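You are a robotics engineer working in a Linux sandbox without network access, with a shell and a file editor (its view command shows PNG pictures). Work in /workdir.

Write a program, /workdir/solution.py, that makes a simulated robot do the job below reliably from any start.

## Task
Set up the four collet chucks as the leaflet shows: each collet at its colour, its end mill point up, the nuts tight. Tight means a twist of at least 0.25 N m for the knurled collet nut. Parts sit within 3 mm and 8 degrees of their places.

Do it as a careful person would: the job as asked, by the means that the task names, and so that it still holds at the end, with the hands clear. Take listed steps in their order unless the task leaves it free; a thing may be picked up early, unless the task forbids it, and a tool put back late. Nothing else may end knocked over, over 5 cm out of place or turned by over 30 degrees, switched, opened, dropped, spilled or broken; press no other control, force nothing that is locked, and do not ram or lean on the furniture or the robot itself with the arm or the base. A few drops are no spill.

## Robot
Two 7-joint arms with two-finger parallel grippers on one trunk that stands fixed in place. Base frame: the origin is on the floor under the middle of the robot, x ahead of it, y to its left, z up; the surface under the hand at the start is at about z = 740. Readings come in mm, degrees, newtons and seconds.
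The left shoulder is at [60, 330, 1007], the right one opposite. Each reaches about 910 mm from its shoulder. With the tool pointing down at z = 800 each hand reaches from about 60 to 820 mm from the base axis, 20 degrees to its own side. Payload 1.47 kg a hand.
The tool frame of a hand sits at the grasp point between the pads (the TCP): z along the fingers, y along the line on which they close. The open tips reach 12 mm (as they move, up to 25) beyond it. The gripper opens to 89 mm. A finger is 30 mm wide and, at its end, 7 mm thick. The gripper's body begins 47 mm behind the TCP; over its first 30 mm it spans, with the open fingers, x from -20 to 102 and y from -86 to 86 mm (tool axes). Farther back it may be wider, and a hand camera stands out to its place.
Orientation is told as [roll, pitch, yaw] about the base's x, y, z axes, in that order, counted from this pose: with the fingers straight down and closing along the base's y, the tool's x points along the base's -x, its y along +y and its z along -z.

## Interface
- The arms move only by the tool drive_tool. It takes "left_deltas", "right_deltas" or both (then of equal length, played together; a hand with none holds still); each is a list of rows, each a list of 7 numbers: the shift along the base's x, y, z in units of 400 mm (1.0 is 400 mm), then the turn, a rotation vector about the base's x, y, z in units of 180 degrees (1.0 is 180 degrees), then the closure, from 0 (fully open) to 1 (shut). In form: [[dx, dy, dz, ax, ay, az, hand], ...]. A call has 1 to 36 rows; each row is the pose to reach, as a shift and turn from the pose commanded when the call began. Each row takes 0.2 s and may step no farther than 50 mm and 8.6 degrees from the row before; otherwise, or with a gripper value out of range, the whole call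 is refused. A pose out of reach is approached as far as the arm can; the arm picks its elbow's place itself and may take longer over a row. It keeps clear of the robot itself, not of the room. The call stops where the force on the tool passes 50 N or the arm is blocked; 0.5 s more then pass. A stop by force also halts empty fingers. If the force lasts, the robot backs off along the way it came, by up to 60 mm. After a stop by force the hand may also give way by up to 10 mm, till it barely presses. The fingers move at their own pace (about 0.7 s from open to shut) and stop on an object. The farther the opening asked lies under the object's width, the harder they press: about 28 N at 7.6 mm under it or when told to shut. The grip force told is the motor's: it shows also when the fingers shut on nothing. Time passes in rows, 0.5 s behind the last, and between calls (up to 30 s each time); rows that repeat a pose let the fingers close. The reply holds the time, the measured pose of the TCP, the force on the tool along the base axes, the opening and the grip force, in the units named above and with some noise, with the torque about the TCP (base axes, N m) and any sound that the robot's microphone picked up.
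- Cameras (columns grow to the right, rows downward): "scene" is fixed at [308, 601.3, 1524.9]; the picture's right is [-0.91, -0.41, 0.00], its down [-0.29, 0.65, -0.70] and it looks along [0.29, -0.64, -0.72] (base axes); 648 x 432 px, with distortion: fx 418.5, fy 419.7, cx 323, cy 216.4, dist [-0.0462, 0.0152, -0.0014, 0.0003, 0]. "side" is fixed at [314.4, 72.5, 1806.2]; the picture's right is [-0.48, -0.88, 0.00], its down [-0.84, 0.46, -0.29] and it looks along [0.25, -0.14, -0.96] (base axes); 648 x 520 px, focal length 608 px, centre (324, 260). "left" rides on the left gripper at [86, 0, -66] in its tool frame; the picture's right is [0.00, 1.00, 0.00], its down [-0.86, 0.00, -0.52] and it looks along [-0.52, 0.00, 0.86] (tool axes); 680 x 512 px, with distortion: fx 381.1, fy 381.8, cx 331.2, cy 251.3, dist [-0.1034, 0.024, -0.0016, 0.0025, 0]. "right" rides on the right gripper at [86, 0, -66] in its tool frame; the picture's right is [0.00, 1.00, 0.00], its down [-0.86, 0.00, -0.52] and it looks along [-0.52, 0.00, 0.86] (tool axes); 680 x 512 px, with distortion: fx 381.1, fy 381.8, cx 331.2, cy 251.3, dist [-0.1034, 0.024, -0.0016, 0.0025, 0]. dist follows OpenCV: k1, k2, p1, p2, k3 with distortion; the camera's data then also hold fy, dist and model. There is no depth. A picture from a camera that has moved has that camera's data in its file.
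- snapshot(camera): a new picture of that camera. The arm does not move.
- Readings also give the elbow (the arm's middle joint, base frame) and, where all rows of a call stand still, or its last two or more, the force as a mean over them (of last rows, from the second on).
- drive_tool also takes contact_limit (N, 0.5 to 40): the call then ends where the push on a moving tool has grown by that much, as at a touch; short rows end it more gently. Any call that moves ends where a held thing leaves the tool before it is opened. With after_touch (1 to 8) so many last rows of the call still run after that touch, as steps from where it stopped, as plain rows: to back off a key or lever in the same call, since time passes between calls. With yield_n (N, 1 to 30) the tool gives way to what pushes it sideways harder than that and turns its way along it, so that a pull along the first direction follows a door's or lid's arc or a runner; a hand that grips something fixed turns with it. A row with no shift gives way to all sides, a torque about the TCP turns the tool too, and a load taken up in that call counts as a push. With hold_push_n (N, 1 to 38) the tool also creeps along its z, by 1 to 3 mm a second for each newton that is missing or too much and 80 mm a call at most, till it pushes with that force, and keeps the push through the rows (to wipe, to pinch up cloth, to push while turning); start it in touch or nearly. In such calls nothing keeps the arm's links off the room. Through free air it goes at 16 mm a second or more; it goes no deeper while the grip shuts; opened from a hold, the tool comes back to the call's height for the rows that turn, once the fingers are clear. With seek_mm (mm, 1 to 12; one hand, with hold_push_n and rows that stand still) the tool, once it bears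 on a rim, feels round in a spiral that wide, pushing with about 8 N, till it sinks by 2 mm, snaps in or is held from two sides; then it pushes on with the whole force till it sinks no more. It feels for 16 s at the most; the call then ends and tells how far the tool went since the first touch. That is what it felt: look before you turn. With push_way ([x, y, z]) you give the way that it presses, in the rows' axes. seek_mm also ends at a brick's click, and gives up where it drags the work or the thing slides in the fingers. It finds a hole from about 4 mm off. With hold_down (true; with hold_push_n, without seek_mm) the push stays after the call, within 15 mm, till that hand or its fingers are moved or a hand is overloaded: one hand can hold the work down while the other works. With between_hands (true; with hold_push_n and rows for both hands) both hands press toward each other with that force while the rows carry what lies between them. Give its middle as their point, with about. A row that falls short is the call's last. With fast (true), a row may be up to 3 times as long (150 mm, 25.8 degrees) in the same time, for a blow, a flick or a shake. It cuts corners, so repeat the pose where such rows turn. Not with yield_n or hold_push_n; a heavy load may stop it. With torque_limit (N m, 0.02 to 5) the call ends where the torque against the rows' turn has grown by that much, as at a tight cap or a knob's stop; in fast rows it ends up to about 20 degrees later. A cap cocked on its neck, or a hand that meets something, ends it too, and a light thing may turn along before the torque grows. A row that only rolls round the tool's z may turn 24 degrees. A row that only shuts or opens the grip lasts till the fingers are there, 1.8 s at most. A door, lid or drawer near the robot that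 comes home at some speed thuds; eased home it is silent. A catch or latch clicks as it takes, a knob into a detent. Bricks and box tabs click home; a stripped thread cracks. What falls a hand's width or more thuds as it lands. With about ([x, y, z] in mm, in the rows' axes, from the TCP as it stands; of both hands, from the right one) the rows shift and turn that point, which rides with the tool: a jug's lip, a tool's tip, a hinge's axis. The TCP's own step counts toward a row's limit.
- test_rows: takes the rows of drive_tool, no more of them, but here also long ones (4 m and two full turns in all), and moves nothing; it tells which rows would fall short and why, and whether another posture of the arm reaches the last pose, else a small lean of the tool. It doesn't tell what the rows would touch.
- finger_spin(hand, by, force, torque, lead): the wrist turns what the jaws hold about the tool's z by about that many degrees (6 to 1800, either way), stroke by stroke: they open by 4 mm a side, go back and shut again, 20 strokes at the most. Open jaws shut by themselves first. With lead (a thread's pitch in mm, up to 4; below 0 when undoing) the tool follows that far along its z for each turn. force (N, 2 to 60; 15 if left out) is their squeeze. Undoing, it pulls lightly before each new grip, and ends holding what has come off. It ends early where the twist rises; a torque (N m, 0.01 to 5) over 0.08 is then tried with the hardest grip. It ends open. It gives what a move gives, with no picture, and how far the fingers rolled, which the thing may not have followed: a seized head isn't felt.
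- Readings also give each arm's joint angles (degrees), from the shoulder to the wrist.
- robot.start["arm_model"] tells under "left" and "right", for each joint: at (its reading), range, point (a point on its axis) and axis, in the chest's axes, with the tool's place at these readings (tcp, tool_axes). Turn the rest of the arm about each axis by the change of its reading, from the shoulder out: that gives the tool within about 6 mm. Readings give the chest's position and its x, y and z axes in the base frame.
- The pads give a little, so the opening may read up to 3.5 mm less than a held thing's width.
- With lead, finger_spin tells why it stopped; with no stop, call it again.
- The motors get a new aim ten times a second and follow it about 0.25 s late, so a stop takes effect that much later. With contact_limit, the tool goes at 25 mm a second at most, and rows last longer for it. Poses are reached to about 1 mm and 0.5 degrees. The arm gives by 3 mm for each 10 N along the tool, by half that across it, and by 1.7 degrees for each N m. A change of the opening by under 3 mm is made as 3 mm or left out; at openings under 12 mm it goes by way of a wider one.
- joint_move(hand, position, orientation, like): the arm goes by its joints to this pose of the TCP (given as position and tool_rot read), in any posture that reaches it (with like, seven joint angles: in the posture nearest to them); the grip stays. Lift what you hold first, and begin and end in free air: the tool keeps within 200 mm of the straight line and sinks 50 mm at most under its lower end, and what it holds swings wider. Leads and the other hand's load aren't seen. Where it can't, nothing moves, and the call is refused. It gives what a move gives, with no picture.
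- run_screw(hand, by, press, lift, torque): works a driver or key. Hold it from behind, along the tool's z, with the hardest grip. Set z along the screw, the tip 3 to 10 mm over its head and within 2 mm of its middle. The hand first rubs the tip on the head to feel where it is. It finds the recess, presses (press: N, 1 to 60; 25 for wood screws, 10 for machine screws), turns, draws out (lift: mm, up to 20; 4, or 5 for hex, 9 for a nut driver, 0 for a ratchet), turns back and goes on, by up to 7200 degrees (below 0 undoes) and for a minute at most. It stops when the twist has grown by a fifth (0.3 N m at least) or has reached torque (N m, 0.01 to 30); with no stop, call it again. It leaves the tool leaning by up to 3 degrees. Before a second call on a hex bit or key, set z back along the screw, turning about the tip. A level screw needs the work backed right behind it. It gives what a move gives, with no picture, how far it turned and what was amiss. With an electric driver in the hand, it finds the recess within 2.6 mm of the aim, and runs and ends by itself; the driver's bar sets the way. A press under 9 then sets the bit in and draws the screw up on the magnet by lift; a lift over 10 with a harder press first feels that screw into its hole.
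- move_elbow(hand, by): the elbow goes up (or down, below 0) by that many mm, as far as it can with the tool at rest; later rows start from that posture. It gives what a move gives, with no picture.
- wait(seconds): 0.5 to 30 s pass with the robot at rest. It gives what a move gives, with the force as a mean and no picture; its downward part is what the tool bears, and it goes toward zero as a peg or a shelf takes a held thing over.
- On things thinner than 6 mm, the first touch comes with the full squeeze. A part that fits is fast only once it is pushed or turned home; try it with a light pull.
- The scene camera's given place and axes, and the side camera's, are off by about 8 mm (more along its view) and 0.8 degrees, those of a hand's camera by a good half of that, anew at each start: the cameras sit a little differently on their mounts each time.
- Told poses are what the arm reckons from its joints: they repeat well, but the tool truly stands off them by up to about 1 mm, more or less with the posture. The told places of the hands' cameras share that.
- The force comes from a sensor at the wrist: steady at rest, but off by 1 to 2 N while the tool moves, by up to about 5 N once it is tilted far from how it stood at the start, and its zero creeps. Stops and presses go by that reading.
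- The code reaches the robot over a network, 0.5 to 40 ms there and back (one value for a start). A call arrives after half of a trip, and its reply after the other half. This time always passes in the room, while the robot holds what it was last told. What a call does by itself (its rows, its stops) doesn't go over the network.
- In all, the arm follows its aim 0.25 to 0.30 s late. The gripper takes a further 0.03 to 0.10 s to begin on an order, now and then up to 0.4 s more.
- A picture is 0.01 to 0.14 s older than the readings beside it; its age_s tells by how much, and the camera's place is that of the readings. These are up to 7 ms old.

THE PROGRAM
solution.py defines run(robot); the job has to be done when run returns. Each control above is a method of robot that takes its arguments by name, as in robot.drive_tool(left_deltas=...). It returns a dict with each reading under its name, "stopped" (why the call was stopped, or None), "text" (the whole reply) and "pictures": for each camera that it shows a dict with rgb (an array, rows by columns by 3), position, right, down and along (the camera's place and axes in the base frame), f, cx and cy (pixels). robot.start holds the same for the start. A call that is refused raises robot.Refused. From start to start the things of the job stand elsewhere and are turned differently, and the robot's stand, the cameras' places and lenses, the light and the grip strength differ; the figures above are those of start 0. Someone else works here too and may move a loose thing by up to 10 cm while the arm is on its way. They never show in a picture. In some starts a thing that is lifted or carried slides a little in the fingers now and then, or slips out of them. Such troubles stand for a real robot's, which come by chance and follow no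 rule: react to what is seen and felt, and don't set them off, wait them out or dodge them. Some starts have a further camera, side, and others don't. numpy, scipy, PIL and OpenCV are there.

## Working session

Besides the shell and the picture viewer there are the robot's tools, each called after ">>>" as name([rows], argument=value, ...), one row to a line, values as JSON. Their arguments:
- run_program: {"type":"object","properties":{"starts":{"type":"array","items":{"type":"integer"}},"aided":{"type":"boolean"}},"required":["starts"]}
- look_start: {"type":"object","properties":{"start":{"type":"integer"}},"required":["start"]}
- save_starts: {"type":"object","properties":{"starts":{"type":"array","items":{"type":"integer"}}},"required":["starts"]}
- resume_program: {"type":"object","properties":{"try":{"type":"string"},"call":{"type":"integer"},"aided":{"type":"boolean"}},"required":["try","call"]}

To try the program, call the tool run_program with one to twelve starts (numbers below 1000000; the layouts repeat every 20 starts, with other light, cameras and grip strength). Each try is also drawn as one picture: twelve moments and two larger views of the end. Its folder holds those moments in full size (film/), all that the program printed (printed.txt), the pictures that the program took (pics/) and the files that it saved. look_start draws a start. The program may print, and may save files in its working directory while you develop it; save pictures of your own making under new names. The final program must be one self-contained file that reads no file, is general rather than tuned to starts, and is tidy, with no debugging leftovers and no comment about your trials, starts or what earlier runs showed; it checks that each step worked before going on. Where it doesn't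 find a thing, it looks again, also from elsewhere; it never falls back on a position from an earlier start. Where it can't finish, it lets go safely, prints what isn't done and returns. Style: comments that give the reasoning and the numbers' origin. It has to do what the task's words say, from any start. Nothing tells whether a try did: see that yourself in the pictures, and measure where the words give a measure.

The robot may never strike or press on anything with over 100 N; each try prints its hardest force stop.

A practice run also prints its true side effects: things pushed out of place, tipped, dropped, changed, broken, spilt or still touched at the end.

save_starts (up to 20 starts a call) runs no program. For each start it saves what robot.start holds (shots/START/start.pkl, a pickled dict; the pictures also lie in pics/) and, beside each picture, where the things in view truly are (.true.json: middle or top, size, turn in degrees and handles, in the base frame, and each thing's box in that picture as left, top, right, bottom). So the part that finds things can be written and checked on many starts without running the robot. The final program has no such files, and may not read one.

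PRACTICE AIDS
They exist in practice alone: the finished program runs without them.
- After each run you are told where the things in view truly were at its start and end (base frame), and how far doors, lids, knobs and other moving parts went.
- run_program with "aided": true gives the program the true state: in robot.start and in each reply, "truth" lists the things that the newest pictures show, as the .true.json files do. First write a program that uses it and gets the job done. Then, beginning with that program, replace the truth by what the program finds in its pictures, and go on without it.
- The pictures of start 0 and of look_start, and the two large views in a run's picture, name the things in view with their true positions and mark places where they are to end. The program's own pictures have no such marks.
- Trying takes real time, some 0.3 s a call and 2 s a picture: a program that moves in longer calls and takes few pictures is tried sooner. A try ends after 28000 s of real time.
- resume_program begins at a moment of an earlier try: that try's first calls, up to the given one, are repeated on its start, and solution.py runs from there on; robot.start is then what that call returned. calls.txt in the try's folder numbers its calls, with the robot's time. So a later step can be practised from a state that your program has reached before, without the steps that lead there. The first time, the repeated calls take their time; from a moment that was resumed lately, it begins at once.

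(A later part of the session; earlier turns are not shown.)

```bash
cd /workdir && cat src/f_bench.py
```

```text
# ---------------------------------------------------------------- the bench and all that is on it

KINDS = ("chuck", "collet", "mill", "nut")   # in the leaflet's order
# Height of each part's foot when it is fitted, and how deep it stands in a fixture's holes.
SEATS = {"chuck": 754.0, "collet": 833.0, "mill": 833.0, "nut": 850.0}
NUT_ON_THREAD = 4.0   # a nut that is set on and not yet turned stands this much higher
UNTURNED = {"chuck": (0, KEY_HEIGHT), "collet": (0,), "mill": (0,), "nut": (NUT_ON_THREAD,)}
HOLE_DEPTH = {("tray", "collet"): 10, ("tray", "mill"): 10, ("rack", "chuck"): 48, ("block", "chuck"): 48}
TRAY_COLUMNS, TRAY_ROWS, RACK_PITCH = (-102, -34, 34, 102), {"mill": 62, "collet": 2, "nut": 64}, 40


def part_name(kind, socket):
    return f"{COLOURS[socket]} {kind}" if kind in ("collet", "mill") else kind


class Bench:
    CELL = 4.0

    def __init__(self):
        self.shapes = make_shapes()
        self.fixtures, self.parts, self.ghosts = {}, [], []
        self.grid = area_grid(self.CELL)
        self.low, self.high = np.array([250.0, -515.0]), np.array([950.0, 515.0])   # cautious bounds till it is measured
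        self.mat = np.zeros(self.grid.shape[:2], bool)
        self.leaflet = np.zeros(self.grid.shape[:2], np.float32)

    def cell(self, points):
        index = np.round((points[..., :2] - AREA[0]) / self.CELL).astype(int)
        return tuple(np.clip(index[..., k], 0, self.mat.shape[k] - 1) for k in (0, 1))

    def inside(self, points, margin=0.0):
        return np.all((points[..., :2] > self.low + margin) & (points[..., :2] < self.high - margin), axis=-1)

    def measure(self, views):
        """The bench reaches as far as its green mat. The leaflet is the large pale patch on it."""
        plane = self.grid + UP * TABLE
        mat, pale, count = np.zeros((3, *self.mat.shape))
        for view in views:
            view.hide_behind([fixture.box(25) for fixture in self.fixtures.values()])
            pixels = view.project(plane)
            seen = view.shows(plane, pixels)
            mat, count = mat + seen * view.pick(view.likeness("mat"), pixels), count + seen
            pale = np.maximum(pale, seen * view.pick(view.likeness("bright"), pixels))
        self.mat = mat > 150 * np.maximum(count, 1)
        wide = ndimage.binary_opening(self.mat, np.ones((9, 9)))
        if wide.sum() < 10000:
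            raise Trouble("the bench isn't in view")
        inside = self.grid[np.ix_(wide.sum(axis=1) > 60, wide.sum(axis=0) > 15)][..., :2]
        self.low, self.high = inside[0, 0], np.array([self.high[0], inside[-1, -1, 1]])   # its back is out of reach
        paper = ndimage.binary_closing((pale > 100) & ~self.mat & self.inside(self.grid), np.ones((5, 11)))   # over its print
        paper = ndimage.binary_dilation(ndimage.binary_opening(paper, np.ones((9, 25))), np.ones((5, 9)))
        # It leans back from its lower edge by 20 degrees or more, and is about 300 mm high.
        behind = np.cumsum(np.maximum.accumulate(paper, axis=0), axis=0) * self.CELL
        self.leaflet = np.minimum(behind / math.tan(math.radians(20)), 320).astype(np.float32)

    def locate(self, name, views):
        """Find a fixture, where it was or anywhere else; gives the share of its edges that was found."""
        # The lower edge of a side face is easily taken for the upper one, so the fit comes in from all sides.
        guesses = [Fixture(name, guess.pose + shift) for guess in (self.fixtures.get(name), find_fixture(name, views)) if guess
                   for shift in (np.zeros(3), *ring(0, 8, np.radians(guess.pose[2] + np.arange(45, 360, 90))))]
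        if not guesses:
            return 0.0
        for view in views:
            view.hide_behind([])
        shares = [guess.fit(views, (10, 6, 3, 2)) for guess in guesses]
        self.fixtures[name] = guesses[int(np.argmax(shares))]
        self.follow_block()
        return max(shares)

    def support(self, points, kind=None, upright=False):
        """Height of what lies under each point; an upright part may stand deeper, in a hole."""
        level = np.full(points.shape[:-1], TABLE)
        for name, fixture in self.fixtures.items():
            local = np.abs(fixture.local(points))
            over = (local[..., 0] < fixture.length) & (local[..., 1] < fixture.width)
            if name == "block":
                level[(local[..., 0] < BLOCK_PLATE[0]) & (local[..., 1] < BLOCK_PLATE[1])] = BLOCK_PLATE[2]
            if name == "rack":   # open underneath
                over &= points[..., 2] > fixture.top - 25
            level = np.where(over, fixture.top - HOLE_DEPTH.get((name, kind), 0) * upright, level)
        return level

    def holder(self, part):
        """The fixture that a part stands in or lies on, if any."""
        for fixture in self.fixtures.values():
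            x, y, z = fixture.local(part.middle())
            if abs(x) < fixture.length and abs(y) < fixture.width and z > -10:
                return fixture
        return None

    def way_out(self, part):
        """The level shift along its axis that brings a lying part out from under the rack's top."""
        rack, points = self.fixtures.get("rack"), part.surface()
        if not rack or self.holder(part) or abs(part.axis[2]) > 0.7:
            return np.zeros(3)
        shifts = (distance * sign * unit(flat(part.axis)) for distance in range(0, 200, 5) for sign in (1, -1))
        return next((shift for shift in shifts if not np.all(np.abs(rack.local(points + shift)[:, :2]) < [rack.length + 5, rack.width + 5], axis=1).any()),
                    np.zeros(3))

    def unmoved(self, fixture, views):
        """Whether a fixture stands where it did, as far as the views can tell. The block, where a millimetre counts,
        is also given the pose that they show, which takes the arm's own small errors in."""
        points, before = fixture.place(fixture.edges[:, :3]), fixture.pose
        if sum(view.shows(points).sum() for view in views) < 35:
            return True
        share = fixture.fit(views, (8, 5, 3, 2), [1, 1, 15])   # a close view of one end tells little about the yaw
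        unmoved = share > 0.4 and np.abs(fixture.place(fixture.edges[:, :3]) - points).max() < 7
        if not unmoved or fixture.name != "block":
            fixture.pose = before
        self.follow_block()
        return unmoved

    def fitted(self, socket=None):
        return [part for part in self.parts if part.socket is not None and socket in (None, part.socket)]

    def seat(self, kind, socket):
        return at_height(self.fixtures["block"].socket(socket), SEATS[kind])

    def blocks(self, part, kind, socket):
        """Whether a loose part is in the way of fitting one of this kind."""
        offsets = part.surface() - self.seat(kind, socket)
        return np.any((np.hypot(*offsets.T[:2]) < 16) & (offsets[:, 2] > 0))

    def follow_block(self):
        for part in self.fitted():
            part.foot = at_height(self.seat(part.shape.kind, part.socket), part.foot[2])

    def missing(self):
        return Counter(part_name(kind, socket) for kind in KINDS for socket in range(4)) - Counter(part.name for part in self.parts)

    def veil(self, views, others=(), but=None):
        """Tell the views what is hidden in them: by the fixtures' tops, the fitted parts but one, and these others."""
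        solids = [fixture.corners() for fixture in self.fixtures.values()]
        for part in [*(part for part in self.fitted() if part is not but), *others]:
            points = part.surface()
            # A chuck is far from convex, so it goes in as its nose and its flange.
            solids += [points[part.shape.radius_at((points - part.foot) @ part.axis) > 20], points[(points - part.foot) @ part.axis > 66]] \
                if part.shape.kind == "chuck" else [points]
        for view in views:
            view.hide_behind(solids)

    def unexplained(self, view, with_block):
        """The view's cover, widened by all that is known: what lies beyond the bench, the leaflet, the parts, the block."""
        bare = np.uint8(255) * (self.inside(self.grid, 6) & (self.leaflet == 0))
        bare = cv2.warpPerspective(bare, view.plane(AREA[0], TABLE, self.CELL), view.free.shape[::-1], flags=cv2.INTER_NEAREST)
        known = [part.surface() for part in self.parts]
        if with_block:
            block = self.fixtures["block"]
            for a, b, top in ((block.length, block.width, block.top), BLOCK_PLATE):
                known.append(block.place(box_corners((-a - 2, -b - 2, TABLE - block.top), (a + 2, b + 2, top + 2 - block.top))))
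        for points in known:
            view.paint(bare, points, 0)
        return np.maximum(view.cover, 255 - bare)

    def rate(self, shape, views, feet, axes, blur=1.0):
        """A mark for each pose of a loose part, about 0.5 to 1 for a true one: sunk into something it loses much, afloat a little."""
        middles, upright = feet + axes * shape.length / 2, np.abs(axes[:, 2]) > 0.96
        under = middles[:, 2] - shape.rest_height(axes)
        gap = under - self.support(middles, shape.kind, upright)
        afloat = np.minimum(np.abs(gap), np.abs(under - self.support(middles)))
        marks = shape.rate(views, feet, axes, blur) - 0.02 * np.maximum(-gap - 3, 0) - 0.005 * np.clip(afloat - 3, 0, 30)
        if shape.kind == "mill":   # any long edge looks much like one, but goes on beyond its ends
            marks -= 0.3 * sum(np.maximum(shape.rate(views, feet + way * (shape.length + 3) * axes, axes, blur) - 0.1, 0) for way in (-1, 1))
        return marks

    def judge(self, part, views):
        part.score = float(self.rate(part.shape, views, part.foot[None], part.axis[None])[0])
        return part.score

    def slide(self, part, views, reach, directions=(AHEAD, LEFT)):
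        """Shift a part along these directions, by up to reach, to where it matches the views best; gives its mark there."""
        directions = np.array(directions)
        shifts = np.array(list(itertools.product(np.arange(-reach, reach + 0.1, 1.5), repeat=len(directions)))) @ directions
        marks = part.shape.rate(views, part.foot + shifts, np.tile(part.axis, (len(shifts), 1)), 2.0)
        part.foot = part.foot + shifts[np.argmax(marks - 0.004 * np.linalg.norm(shifts, axis=1))]
        part.fit(views, (3, 2, 1.5), np.c_[3.3 * directions, 0 * directions])
        return float(part.shape.rate(views, part.foot[None], part.axis[None], 1.0)[0])

    def seating(self, part, socket, views):
        """Place a part as the views show it in a socket; gives its mark and its height over the seat."""
        seat = self.seat(part.shape.kind, socket)
        self.veil(views, but=part)
        if part.shape.kind != "mill":
            part.foot = seat + 4.5 * UP
            return self.slide(part, views, 7.5, [UP]), part.foot[2] - seat[2]
        # An end mill mirrors the bench, so its edges are too faint to tell its height. But it hides the collet's dark bore.
        bore = seat + ring(self.shapes[part_name("collet", socket)].length, 0.35 * part.shape.radius, np.arange(6.0))
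        dark = np.mean([view.pick(view.likeness("dark"), view.project(bore)) for view in views]) / 255
        part.foot = seat
        return self.slide(part, views, 1.5) + 0.2 * (0.5 - dark), 0.0

    def search(self, name, views, spot, height):
        """The likeliest pose of a part whose axis, at this height over its foot, passes the spot.
        Guesses at every attitude climb side by side, and the weaker ones drop out round by round."""
        shape, rng = self.shapes[name], np.random.default_rng(0)
        z = np.linspace(-0.99, 0.99, 60)
        axes = np.vstack([ring(z, np.sqrt(1 - z * z), 2.4 * np.arange(60)), ring(0, 1, np.radians(np.arange(0, 360, 6))), [UP] * 10, [-UP] * 6])
        points = np.tile(spot, (len(axes), 1))
        resting = self.support(spot) + shape.rest_height(axes) + (height - shape.length / 2) * axes[:, 2]
        points[::2, 2] = resting[::2]
        lever = max(height, shape.length - height, 25)
        for tries, shift, tilt, blur, keep in ((10, 4, 0, 3.0, 36), (20, 3, 3, 3.0, 16), (32, 1.8, 1.8, 1.0, 8), (40, 1, 1, 1.0, 3)):
            noise = rng.normal(size=(len(axes), tries, 7))
            noise[:, 0] = 0
            new_axes = unit(axes[:, None] + noise[..., :3] * tilt / lever)
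            new_points = points[:, None] + shift * (noise[..., 3:6] + noise[..., 6:] * axes[:, None] * lever / 35)
            score = self.rate(shape, views, (new_points - height * new_axes).reshape(-1, 3), new_axes.reshape(-1, 3), blur).reshape(-1, tries)
            kept = np.argsort(-score.max(axis=1))[:keep]
            axes, points = (array[kept, score.argmax(axis=1)[kept]] for array in (new_axes, new_points))
        parts = [Part(name, shape, point - height * axis, axis) for point, axis in zip(points, axes)]
        for part in parts:
            part.fit(views, (3, 2, 1.5))
        return self.settled(max(parts, key=lambda part: self.judge(part, views)), views)

    def settled(self, part, views):
        """Pictures leave height and tilt loose; if resting squarely on its support fits about as well, the part does that."""
        shape, middle, standing = part.shape, part.middle(), abs(part.axis[2]) > 0.8
        rise = np.sign(part.axis[2]) if standing else shape.lying_rise
        level = float(self.support(middle))
        if abs(part.axis[2] - rise) > 0.35 or not standing and self.support(np.array([part.foot, part.at(shape.length)])).max() > level:
            return part
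        axis = math.sqrt(1 - rise ** 2) * heading(bearing(part.axis)) + rise * UP
        guesses = [part.moved(at_height(middle, z + shape.rest_height(axis)) - axis * shape.length / 2, axis)
                   for z in {level, float(self.support(middle, shape.kind, standing))}]
        for guess in guesses:
            self.slide(guess, views, 6)
            guess.fit(views, (3, 2, 1.5), np.diag([3.3, 3.3, 0, 0, 0, 10])[[0, 1, 5]])
        best = max(guesses, key=lambda guess: self.judge(guess, views))
        return best if best.score > part.score - 0.06 else part

    def standing(self, name, views, feet):
        """Guesses for a part that stands upright at about one of these places."""
        guesses = []
        for foot in feet:
            part = Part(name, self.shapes[name], foot, UP)
            good = best_views(views, part.at(0.7 * part.shape.length))
            if good:
                part.score = self.slide(part, good, 3)
                guesses.append(part)
        return guesses

    def homes(self, kind):
        """The places where parts of a kind are kept. The tray's outline doesn't tell which way round it stands."""
        holder, holes = ("rack", itertools.product((-RACK_PITCH, RACK_PITCH), repeat=2)) if kind == "chuck" \
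            else ("tray", itertools.product(TRAY_COLUMNS, (-TRAY_ROWS[kind], TRAY_ROWS[kind])))
        return [self.fixtures[holder].place([x, y, -HOLE_DEPTH.get((holder, kind), 0)]) for x, y in holes if holder in self.fixtures]

    def open_seats(self, kind):
        """The places on the block where a part of this kind would come to rest if it were let go over them."""
        return [self.seat(kind, socket) + rise * UP for socket in range(4) if len(self.fitted(socket)) == KINDS.index(kind)
                for rise in UNTURNED[kind]]

    def strays(self, views, low, high, with_block, count):
        """Guesses for the missing parts, from the clearest few patches of their markers that nothing known explains."""
        covers, volumes, guesses = [self.unexplained(view, with_block) for view in views], {}, []
        for name, number in self.missing().items():
            for colour, height, radius in self.shapes[name].markers:
                if colour not in volumes:
                    volumes[colour] = colour_volume(views, covers, colour, low, high)
                spots = marker_spots(volumes[colour], radius, low)
                spots = spots[(self.leaflet[self.cell(spots + 10 * AHEAD)] == 0) & (spots[:, 2] > self.support(spots) + 1)]
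                for spot in spots[:count + number - 1]:
                    good = best_views(views, spot)
                    if good:
                        guesses.append(self.search(name, good, spot, height))
        return guesses

    def adopt(self, guesses, least):
        """Take the best guesses as the missing parts, if they reach the least mark and are in no other's place."""
        # A stray chuck shows the slots that its outline lacks, which costs it some of its mark. What once proved false counts less.
        marks = [guess.score + 0.12 * (guess.name == "chuck" and not guess.sure)
                 - 0.2 * sum(ghost.name == guess.name and ghost.overlaps(guess) for ghost in self.ghosts) for guess in guesses]
        for mark, guess in sorted(zip(marks, guesses), key=lambda pair: -pair[0]):
            if mark > least and self.missing()[guess.name] and self.inside(guess.middle()) \
                    and not any(guess.overlaps(part) for part in self.parts):
                self.parts.append(guess)

    def take_stock(self, views, near=None, reach=60.0):
        """Forget the loose parts that the views show (near a place, if one is given), and find all missing ones afresh."""
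        self.veil(views)
        low, high, earlier = self.low, self.high, []
        if near is not None:
            low, high = np.maximum(low, near[:2] - reach), np.minimum(high, near[:2] + reach)
        else:
            for part in [part for part in self.parts if part.socket is None]:
                good = best_views(views, part.middle())
                if len(good) > 1:
                    self.parts.remove(part)
                    earlier.append(part.moved(part.foot, part.axis))
                    self.slide(earlier[-1], good, 3)
                    self.judge(earlier[-1], good)

        def standing(places):
            return [guess for name in self.missing() for guess in self.standing(
                name, views, [foot for foot in places(self.shapes[name].kind) if np.all((foot[:2] > low) & (foot[:2] < high))])]

        stored = standing(self.homes)
        for guess in stored:
            guess.sure = True
        self.adopt(stored, 0.3)   # an empty hole gets 0.2
        # What is clear is taken first, as each part found makes the fainter ones stand out.
        guesses = earlier + standing(self.open_seats)
        for with_block, count, least in ((True, 4, 0.6), (True, 6, 0.5), (False, 6, 0.25)):
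            if self.missing():
                guesses += self.strays(views, low, high, with_block, count if near is None else 2)
                self.adopt(guesses, least)
```

```bash
cd /workdir && cat src/c_view.py src/d_things.py
```

```text
# ---------------------------------------------------------------- pictures

# Colours as (log R/G, log B/G) with their spread; these ratios hardly change with the light.
TINTS = {"red": (0.82, -0.09, 0.22), "yellow": (0.17, -1.0, 0.22), "green": (-0.55, -0.42, 0.15),
         "blue": (-0.37, 0.47, 0.22), "gold": (0.2, -0.7, 0.22), "wood": (0.26, -0.25, 0.12),
         "mat": (-0.24, -0.1, 0.12), "grey": (0.01, -0.02, 0.12)}


class View:
    """A hand camera's picture without distortion, and where it was taken from."""

    BORDER = 36  # the corners move out this far when the distortion is taken away

    def __init__(self, picture, mount, hand):
        """mount: the camera's shared correction (shift, turn). hand: the corners of the hand's boxes."""
        self.mount = mount
        self.told_place = np.array(picture["position"], float)
        self.told_axes = Rotation.from_matrix(np.array([picture[k] for k in ("right", "down", "along")], float).T).as_matrix()
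        lens = np.array([[picture["f"], 0, picture["cx"]], [0, picture.get("fy", picture["f"]), picture["cy"]], [0, 0, 1]], float)
        self.lens = lens.copy()
        self.lens[:2, 2] += self.BORDER
        height, width = picture["rgb"].shape[:2]
        size = (width + 2 * self.BORDER, height + 2 * self.BORDER)
        u, v = cv2.initUndistortRectifyMap(lens, np.array(picture.get("dist", [0.0] * 5), float), None, self.lens, size, cv2.CV_32FC1)
        rgb = cv2.remap(np.asarray(picture["rgb"], np.uint8), u, v, cv2.INTER_CUBIC, borderMode=cv2.BORDER_REPLICATE)
        # Logarithms make an edge on a black nut count as much as one on a bright face; 12 counts damp the grain.
        logs = np.log(cv2.GaussianBlur(rgb.astype(np.float32), (0, 0), 0.7) + 12)
        self.logs = np.round((logs - 2.4) * 79).astype(np.uint8)
        self.free = np.uint8(255) * ((u > 2) & (u < width - 3) & (v > 2) & (v < height - 3))
        for corners in hand:
            self.paint(self.free, corners, 0)
        self.free = cv2.erode(self.free, np.ones((7, 7), np.uint8))
        self.cover, self.maps = 255 - self.free, {}

    def pose(self, mount=None):
        mount = self.mount if mount is None else mount
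        return self.told_place + self.told_axes @ mount[:3], self.told_axes @ turn(mount[3:])

    def project(self, points, mount=None):
        place, axes = self.pose(mount)
        lens = self.lens @ axes.T
        image = points.reshape(-1, 3) @ lens.T.astype(points.dtype) - (lens @ place).astype(points.dtype)
        return (image[:, :2] / np.maximum(image[:, 2:], 1e-3)).reshape(*points.shape[:-1], 2)

    def plane(self, corner, z, cell):
        """The mapping from a level raster, with rows along x and columns along y, to the picture."""
        place, axes = self.pose()
        return self.lens @ axes.T @ np.c_[cell * LEFT, cell * AHEAD, np.r_[corner, z] - place]

    @staticmethod
    def pick(image, pixels):
        """The image's values at (column, row) pairs; 0 outside."""
        pixels = np.clip(pixels, -9, 9999).astype(np.float32)
        values = cv2.remap(image, pixels.reshape(-1, pixels.shape[-2], 2), None, cv2.INTER_LINEAR)
        return values.reshape(pixels.shape[:-1] + image.shape[2:]).astype(np.float32)

    def paint(self, image, points, value):
        """Fill the outline of a convex thing in the image."""
        place, axes = self.pose()
        points = points[(points - place) @ axes[:, 2] > 5]
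        if len(points) > 2:
            cv2.fillConvexPoly(image, cv2.convexHull(np.round(self.project(points)).astype(np.int32)), value)

    def hide_behind(self, solids):
        """Note for each pixel the height (in mm over 700) under which these convex things hide others."""
        cover = np.zeros_like(self.free)
        for points in sorted(solids, key=lambda points: points[:, 2].max()):
            self.paint(cover, points, min(round(points[:, 2].max()) - 701, 255))
        self.cover = np.maximum(cover, 255 - self.free)

    def shows(self, points, pixels=None):
        pixels = self.project(points) if pixels is None else pixels
        return self.pick(255 - self.cover, pixels) > np.maximum(955 - points[..., 2], 1)

    def likeness(self, colour):
        """Map (0 to 255) of how much each pixel looks like a colour, like "dark" or "bright" metal,
        or "foreign", which is anything but mat and wood."""
        if colour == "foreign":
            return 255 - np.maximum(self.likeness("mat"), self.likeness("wood"))
        if colour not in self.maps:
            logs = self.logs.astype(np.float32) / 79
            red, blue = logs[..., 0] - logs[..., 1], logs[..., 2] - logs[..., 1]
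            r, b, spread = TINTS.get(colour, TINTS["grey"])
            value = np.exp(-0.5 * np.square((np.square(red - r) + np.square(blue - b)) / spread ** 2 / 2))
            if colour not in TINTS:
                # The green mat is the yardstick for brightness.
                mat = (self.likeness("mat") > 128) & (self.free > 0)
                light = logs[..., 1] - (np.median(logs[..., 1][mat]) if mat.sum() > 5000 else 2.45)
                value = ramp(-light, 0.2, 0.7) * np.maximum(value, ramp(-light, 1.0, 1.3)) if colour == "dark" \
                    else ramp(light, -0.15, 0.3) * value
            self.maps[colour] = np.uint8(255 * value)
        return self.maps[colour]

    def edge_field(self, blur):
        """Edge directions as doubled angles (cos, sin), from -127 to 127: plain texture averages out."""
        if blur not in self.maps:
            logs = self.logs.astype(np.float32) / 79
            gx, gy = cv2.Scharr(logs, -1, 1, 0) / 32, cv2.Scharr(logs, -1, 0, 1) / 32
            xx, yy, xy = (cv2.GaussianBlur(cv2.transform(g, np.full((1, 3), 1 / 3)), (0, 0), 0.7) for g in (gx * gx, gy * gy, gx * gy))
            field = np.dstack([xx - yy, 2 * xy]) / (xx + yy + 0.04 ** 2)[..., None]  # slopes under 4 % a pixel are faint
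            self.maps[blur] = np.uint8(128.5 + 127 * cv2.GaussianBlur(field, (0, 0), blur))
        return self.maps[blur]

    def find_edges(self, pixels, along, reach):
        """For pixels on a model's edges: the nearest clear edge across each, within reach (pixels).
        Gives the edge's pixel, the direction across it and a weight (0 where there is none)."""
        across = along @ np.array([[0.0, 1.0], [-1.0, 0.0]])
        steps = np.arange(-reach - 1.5, reach + 1.51, 0.5)
        line = pixels[:, None] + steps[:, None] * across[:, None]
        profile = sum(self.pick(self.logs, line + k * along[:, None]) for k in (-1.2, 0, 1.2)) / (3 * 79)
        slope = np.sqrt(np.mean(np.square(profile[:, 3:] - profile[:, :-3]), axis=2)) / 1.5
        steps = steps[:-3] + 0.75
        peaks = (slope[:, 1:-1] >= slope[:, :-2]) & (slope[:, 1:-1] > slope[:, 2:])
        merit = peaks * np.sqrt(slope[:, 1:-1]) * np.exp(-0.5 * (steps[1:-1] / reach) ** 2)
        rows, best = np.arange(len(pixels)), merit.argmax(1) + 1
        before, top, after = (slope[rows, best + k] for k in (-1, 0, 1))
        offset = steps[best] + np.clip(0.25 * (before - after) / np.minimum(before - 2 * top + after, -1e-9), -0.5, 0.5)
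        found = pixels + offset[:, None] * across
        weight = ramp(top, 0.015, 0.06) * (merit.max(1) > 0) * (self.pick(self.free, found) > 250)
        return found, across, weight


def fit_edges(views, values, edges, reaches, stiffness):
    """Move a model onto the edges in the pictures.
    edges(values, view) gives a function of the values and the camera's mount: the seen points and their tangents.
    stiffness holds each value to where it began (pixels a unit). Also gives the share of points that met an edge."""
    start, values = np.array(values, float), np.array(values, float)
    stiffness = np.broadcast_to(stiffness, start.shape) ** 2
    for reach in reaches:
        rows, gaps, weights = [], [], []
        for view in views:
            model = edges(values, view)
            points, tangents, mount = model(values)
            pixels = view.project(points, mount)
            seen = view.shows(points, pixels)
            if np.sum(seen) < 4:
                continue
            along = unit(view.project(points + 0.1 * tangents, mount) - pixels + 1e-9)
            found, across, weight = view.find_edges(pixels[seen], along[seen], reach)

            def gap(changed):
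                moved, _, mount = model(changed)
                return np.sum((view.project(moved[seen], mount) - found) * across, axis=1)

            gaps.append(gap(values))
            rows.append(np.array([(gap(values + 0.01 * step) - gaps[-1]) / 0.01 for step in np.eye(len(values))]).T)
            weights.append(weight)
        if not rows:
            return values, 0.0
        rows, gaps, weights = np.vstack(rows), np.concatenate(gaps), np.concatenate(weights)
        change = np.zeros(len(values))
        for _ in range(4):
            trust = weights / (1 + ((gaps + rows @ change) / (0.4 * reach)) ** 2)
            change = -np.linalg.solve(rows.T @ (trust[:, None] * rows) + np.diag(stiffness),
                                      rows.T @ (trust * gaps) + stiffness * (values - start))
        values += change
    return values, float(np.mean(weights * (np.abs(gaps + rows @ change) < 1.2)))

# ---------------------------------------------------------------- block, tray and rack

TABLE = 740.0
COLOURS = ("red", "yellow", "green", "blue")   # along the block, which labels them 6, 8, 10 and 12 mm
SOCKETS = (-105.0, -35.0, 35.0, 105.0)
# Half length, half width and height of the top face, all measured in calibrated pictures.
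FIXTURES = {"block": (140.0, 35.0, 802.0), "tray": (132.5, 94.0, 756.0), "rack": (85.0, 79.0, 804.0)}
BLOCK_PLATE = (152.0, 55.0, 748.0)
KEY_HEIGHT = 6.0                                     # two keys beside each socket take the slots in a chuck's flange
AREA = np.array([[200.0, -720.0], [960.0, 720.0]])   # what the two arms can see of the bench


def area_grid(cell):
    x, y = np.meshgrid(*(np.arange(*AREA[:, k], cell) for k in (0, 1)), indexing="ij")
    return np.dstack([x, y, np.zeros_like(x)])


def stroke(a, b, step=5.0):
    """Points and tangents on a straight edge in the plane z = 0, clear of its corners."""
    a, b = np.array([*a, 0.0]), np.array([*b, 0.0])
    n = max(1, round(np.linalg.norm(b - a) / step))
    return np.c_[a + np.outer((np.arange(n) + 0.5) / n, b - a), np.tile(unit(b - a), (n, 1))]


def rectangle(a, b):
    corners = [(-a, -b), (a, -b), (a, b), (-a, b), (-a, -b)]
    return np.vstack([stroke(*pair) for pair in zip(corners, corners[1:])])


class Fixture:
    def __init__(self, name, pose):
        self.name, self.pose = name, np.array(pose, float)   # x, y and the yaw of its length
        self.length, self.width, self.top = FIXTURES[name]
        edges = [rectangle(self.length, self.width)]
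        if name == "block":
            for x in SOCKETS:   # the colour tabs are 48 by 8 mm
                edges += [stroke((x - 24, -27), (x + 24, -27))]
                edges += [stroke((x + end, -28.5), (x + end, -33.5), 1.7) for end in (-24, 24)]
        self.edges = np.vstack(edges)

    def place(self, local, pose=None):
        """Base coordinates of points given from the middle of the top face."""
        x, y, yaw = self.pose if pose is None else pose
        return np.asarray(local, float) @ turn(UP * yaw).T + [x, y, self.top]

    def local(self, points):
        return (points - self.place([0, 0, 0])) @ turn(UP * self.pose[2])

    def socket(self, index):
        return self.place([SOCKETS[index], 0, 0])

    def corners(self):
        return self.place([[x * self.length, y * self.width, 0] for x, y in ((-1, -1), (1, -1), (1, 1), (-1, 1))])

    def box(self, margin):
        """The corners of a box round it, down to the bench."""
        a, b = self.length + margin, self.width + margin
        return self.place(box_corners((-a, -b, TABLE - self.top), (a, b, 0)))

    def rims(self):
        """Points on the edges that a hand could brush."""
        rims = [self.place(self.edges[:, :3])]
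        if self.name == "block":
            rims.append(self.place(rectangle(*BLOCK_PLATE[:2])[:, :3] + UP * (BLOCK_PLATE[2] - self.top)))
            rims.append(self.place([[x + dx, y, KEY_HEIGHT] for x in SOCKETS for dx in (-7, 0, 7) for y in (-24, -17, 17, 24)]))
        return np.vstack(rims)

    def outline(self, pose):
        """Points and tangents on its edges, were it at this pose."""
        return self.place(self.edges[:, :3], pose), self.edges[:, 3:] @ turn(UP * pose[2]).T

    def fit(self, views, reaches, stiffness=0.1):
        """Move the pose onto the edges in the views; gives the share of the edges that was found."""
        self.pose, share = fit_edges(views, self.pose, lambda _, view: lambda pose: (*self.outline(pose), view.mount), reaches, stiffness)
        return share


def calibrate(fixtures, mounts, views):
    """Fit the fixtures' poses together with the mounts of the cameras that took the views; gives the share of edges found.
    Only with the fixtures all over the pictures does a camera's roll show apart from their yaw."""
    first = 3 * len(fixtures)
    stiffness = [0.1] * first + [0.3, 0.3, 0.3, 3, 3, 3] * len(mounts)

    def edges(_, view):
        k = first + 6 * [mount is view.mount for mount in mounts].index(True)
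        return lambda v: (*map(np.vstack, zip(*map(Fixture.outline, fixtures, v[:first].reshape(-1, 3)))), v[k:k + 6])

    values = np.concatenate([*(fixture.pose for fixture in fixtures), *mounts])
    # A mount may be 10 mm off, enough to mistake one edge for the next, so each is tried from several guesses.
    for k, mount in enumerate(mounts):
        own = [view for view in views if view.mount is mount]
        guesses = np.tile(values, (9, 1))
        guesses[1:, first + 6 * k:first + 6 * k + 3] += box_corners((-4, -4, -5), (4, 4, 5))
        values = max((fit_edges(own, guess, edges, (10, 7, 5, 3), stiffness) for guess in guesses), key=lambda fit: fit[1])[0]
    values, share = fit_edges(views, values, edges, (6, 4, 3, 2, 2), stiffness)
    for fixture, pose in zip(fixtures, values[:first].reshape(-1, 3)):
        fixture.pose = pose
    for mount, found in zip(mounts, values[first:].reshape(-1, 6)):
        mount[:] = found
    return share


def find_fixture(name, views):
    """Slide the top face's pattern of colours over the bench at every turn. None if it fits nowhere."""
    a, b, top = FIXTURES[name]
    if name == "block":
        spots = [(colour, x + dx, -31, 1 / 12) for colour, x in zip(COLOURS, SOCKETS) for dx in (-16, 0, 16)]
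    else:
        rim = [(x, y) for x in np.linspace(-1, 1, 6) for y in np.linspace(-1, 1, 6) if max(abs(x), abs(y)) == 1]
        spots = [("wood", x * (a - 9), y * (b - 9), 1 / 20) for x, y in rim]
        spots += [("wood", x * (a + 12), y * (b + 12), -1 / 20) for x, y in rim]
    cell = 4.0
    grid = area_grid(cell) + UP * top
    totals, count = {colour: 0.0 for colour, *_ in spots}, 1e-3
    for view in views:
        pixels = view.project(grid)
        seen = view.pick(view.free, pixels) / 255
        count = count + seen
        for colour in totals:
            totals[colour] = totals[colour] + seen * view.pick(view.likeness(colour), pixels) / 255
    pad = 50
    layers = {colour: np.pad(cv2.GaussianBlur(total / np.maximum(count, 1), (0, 0), 1.0), pad) for colour, total in totals.items()}
    best = (-1.0, None)
    for yaw in range(0, 360 if name == "block" else 180, 2):
        score = np.zeros(grid.shape[:2], np.float32)
        for colour, x, y, weight in spots:
            i, j = pad + np.round((turn(UP * yaw) @ [x, y, 0])[:2] / cell).astype(int)
            score += weight * layers[colour][i:i + score.shape[0], j:j + score.shape[1]]
        at = np.unravel_index(score.argmax(), score.shape)
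        best = max(best, (float(score[at]), (*grid[at][:2], yaw)))
    return Fixture(name, best[1]) if best[0] > 0.2 else None
```

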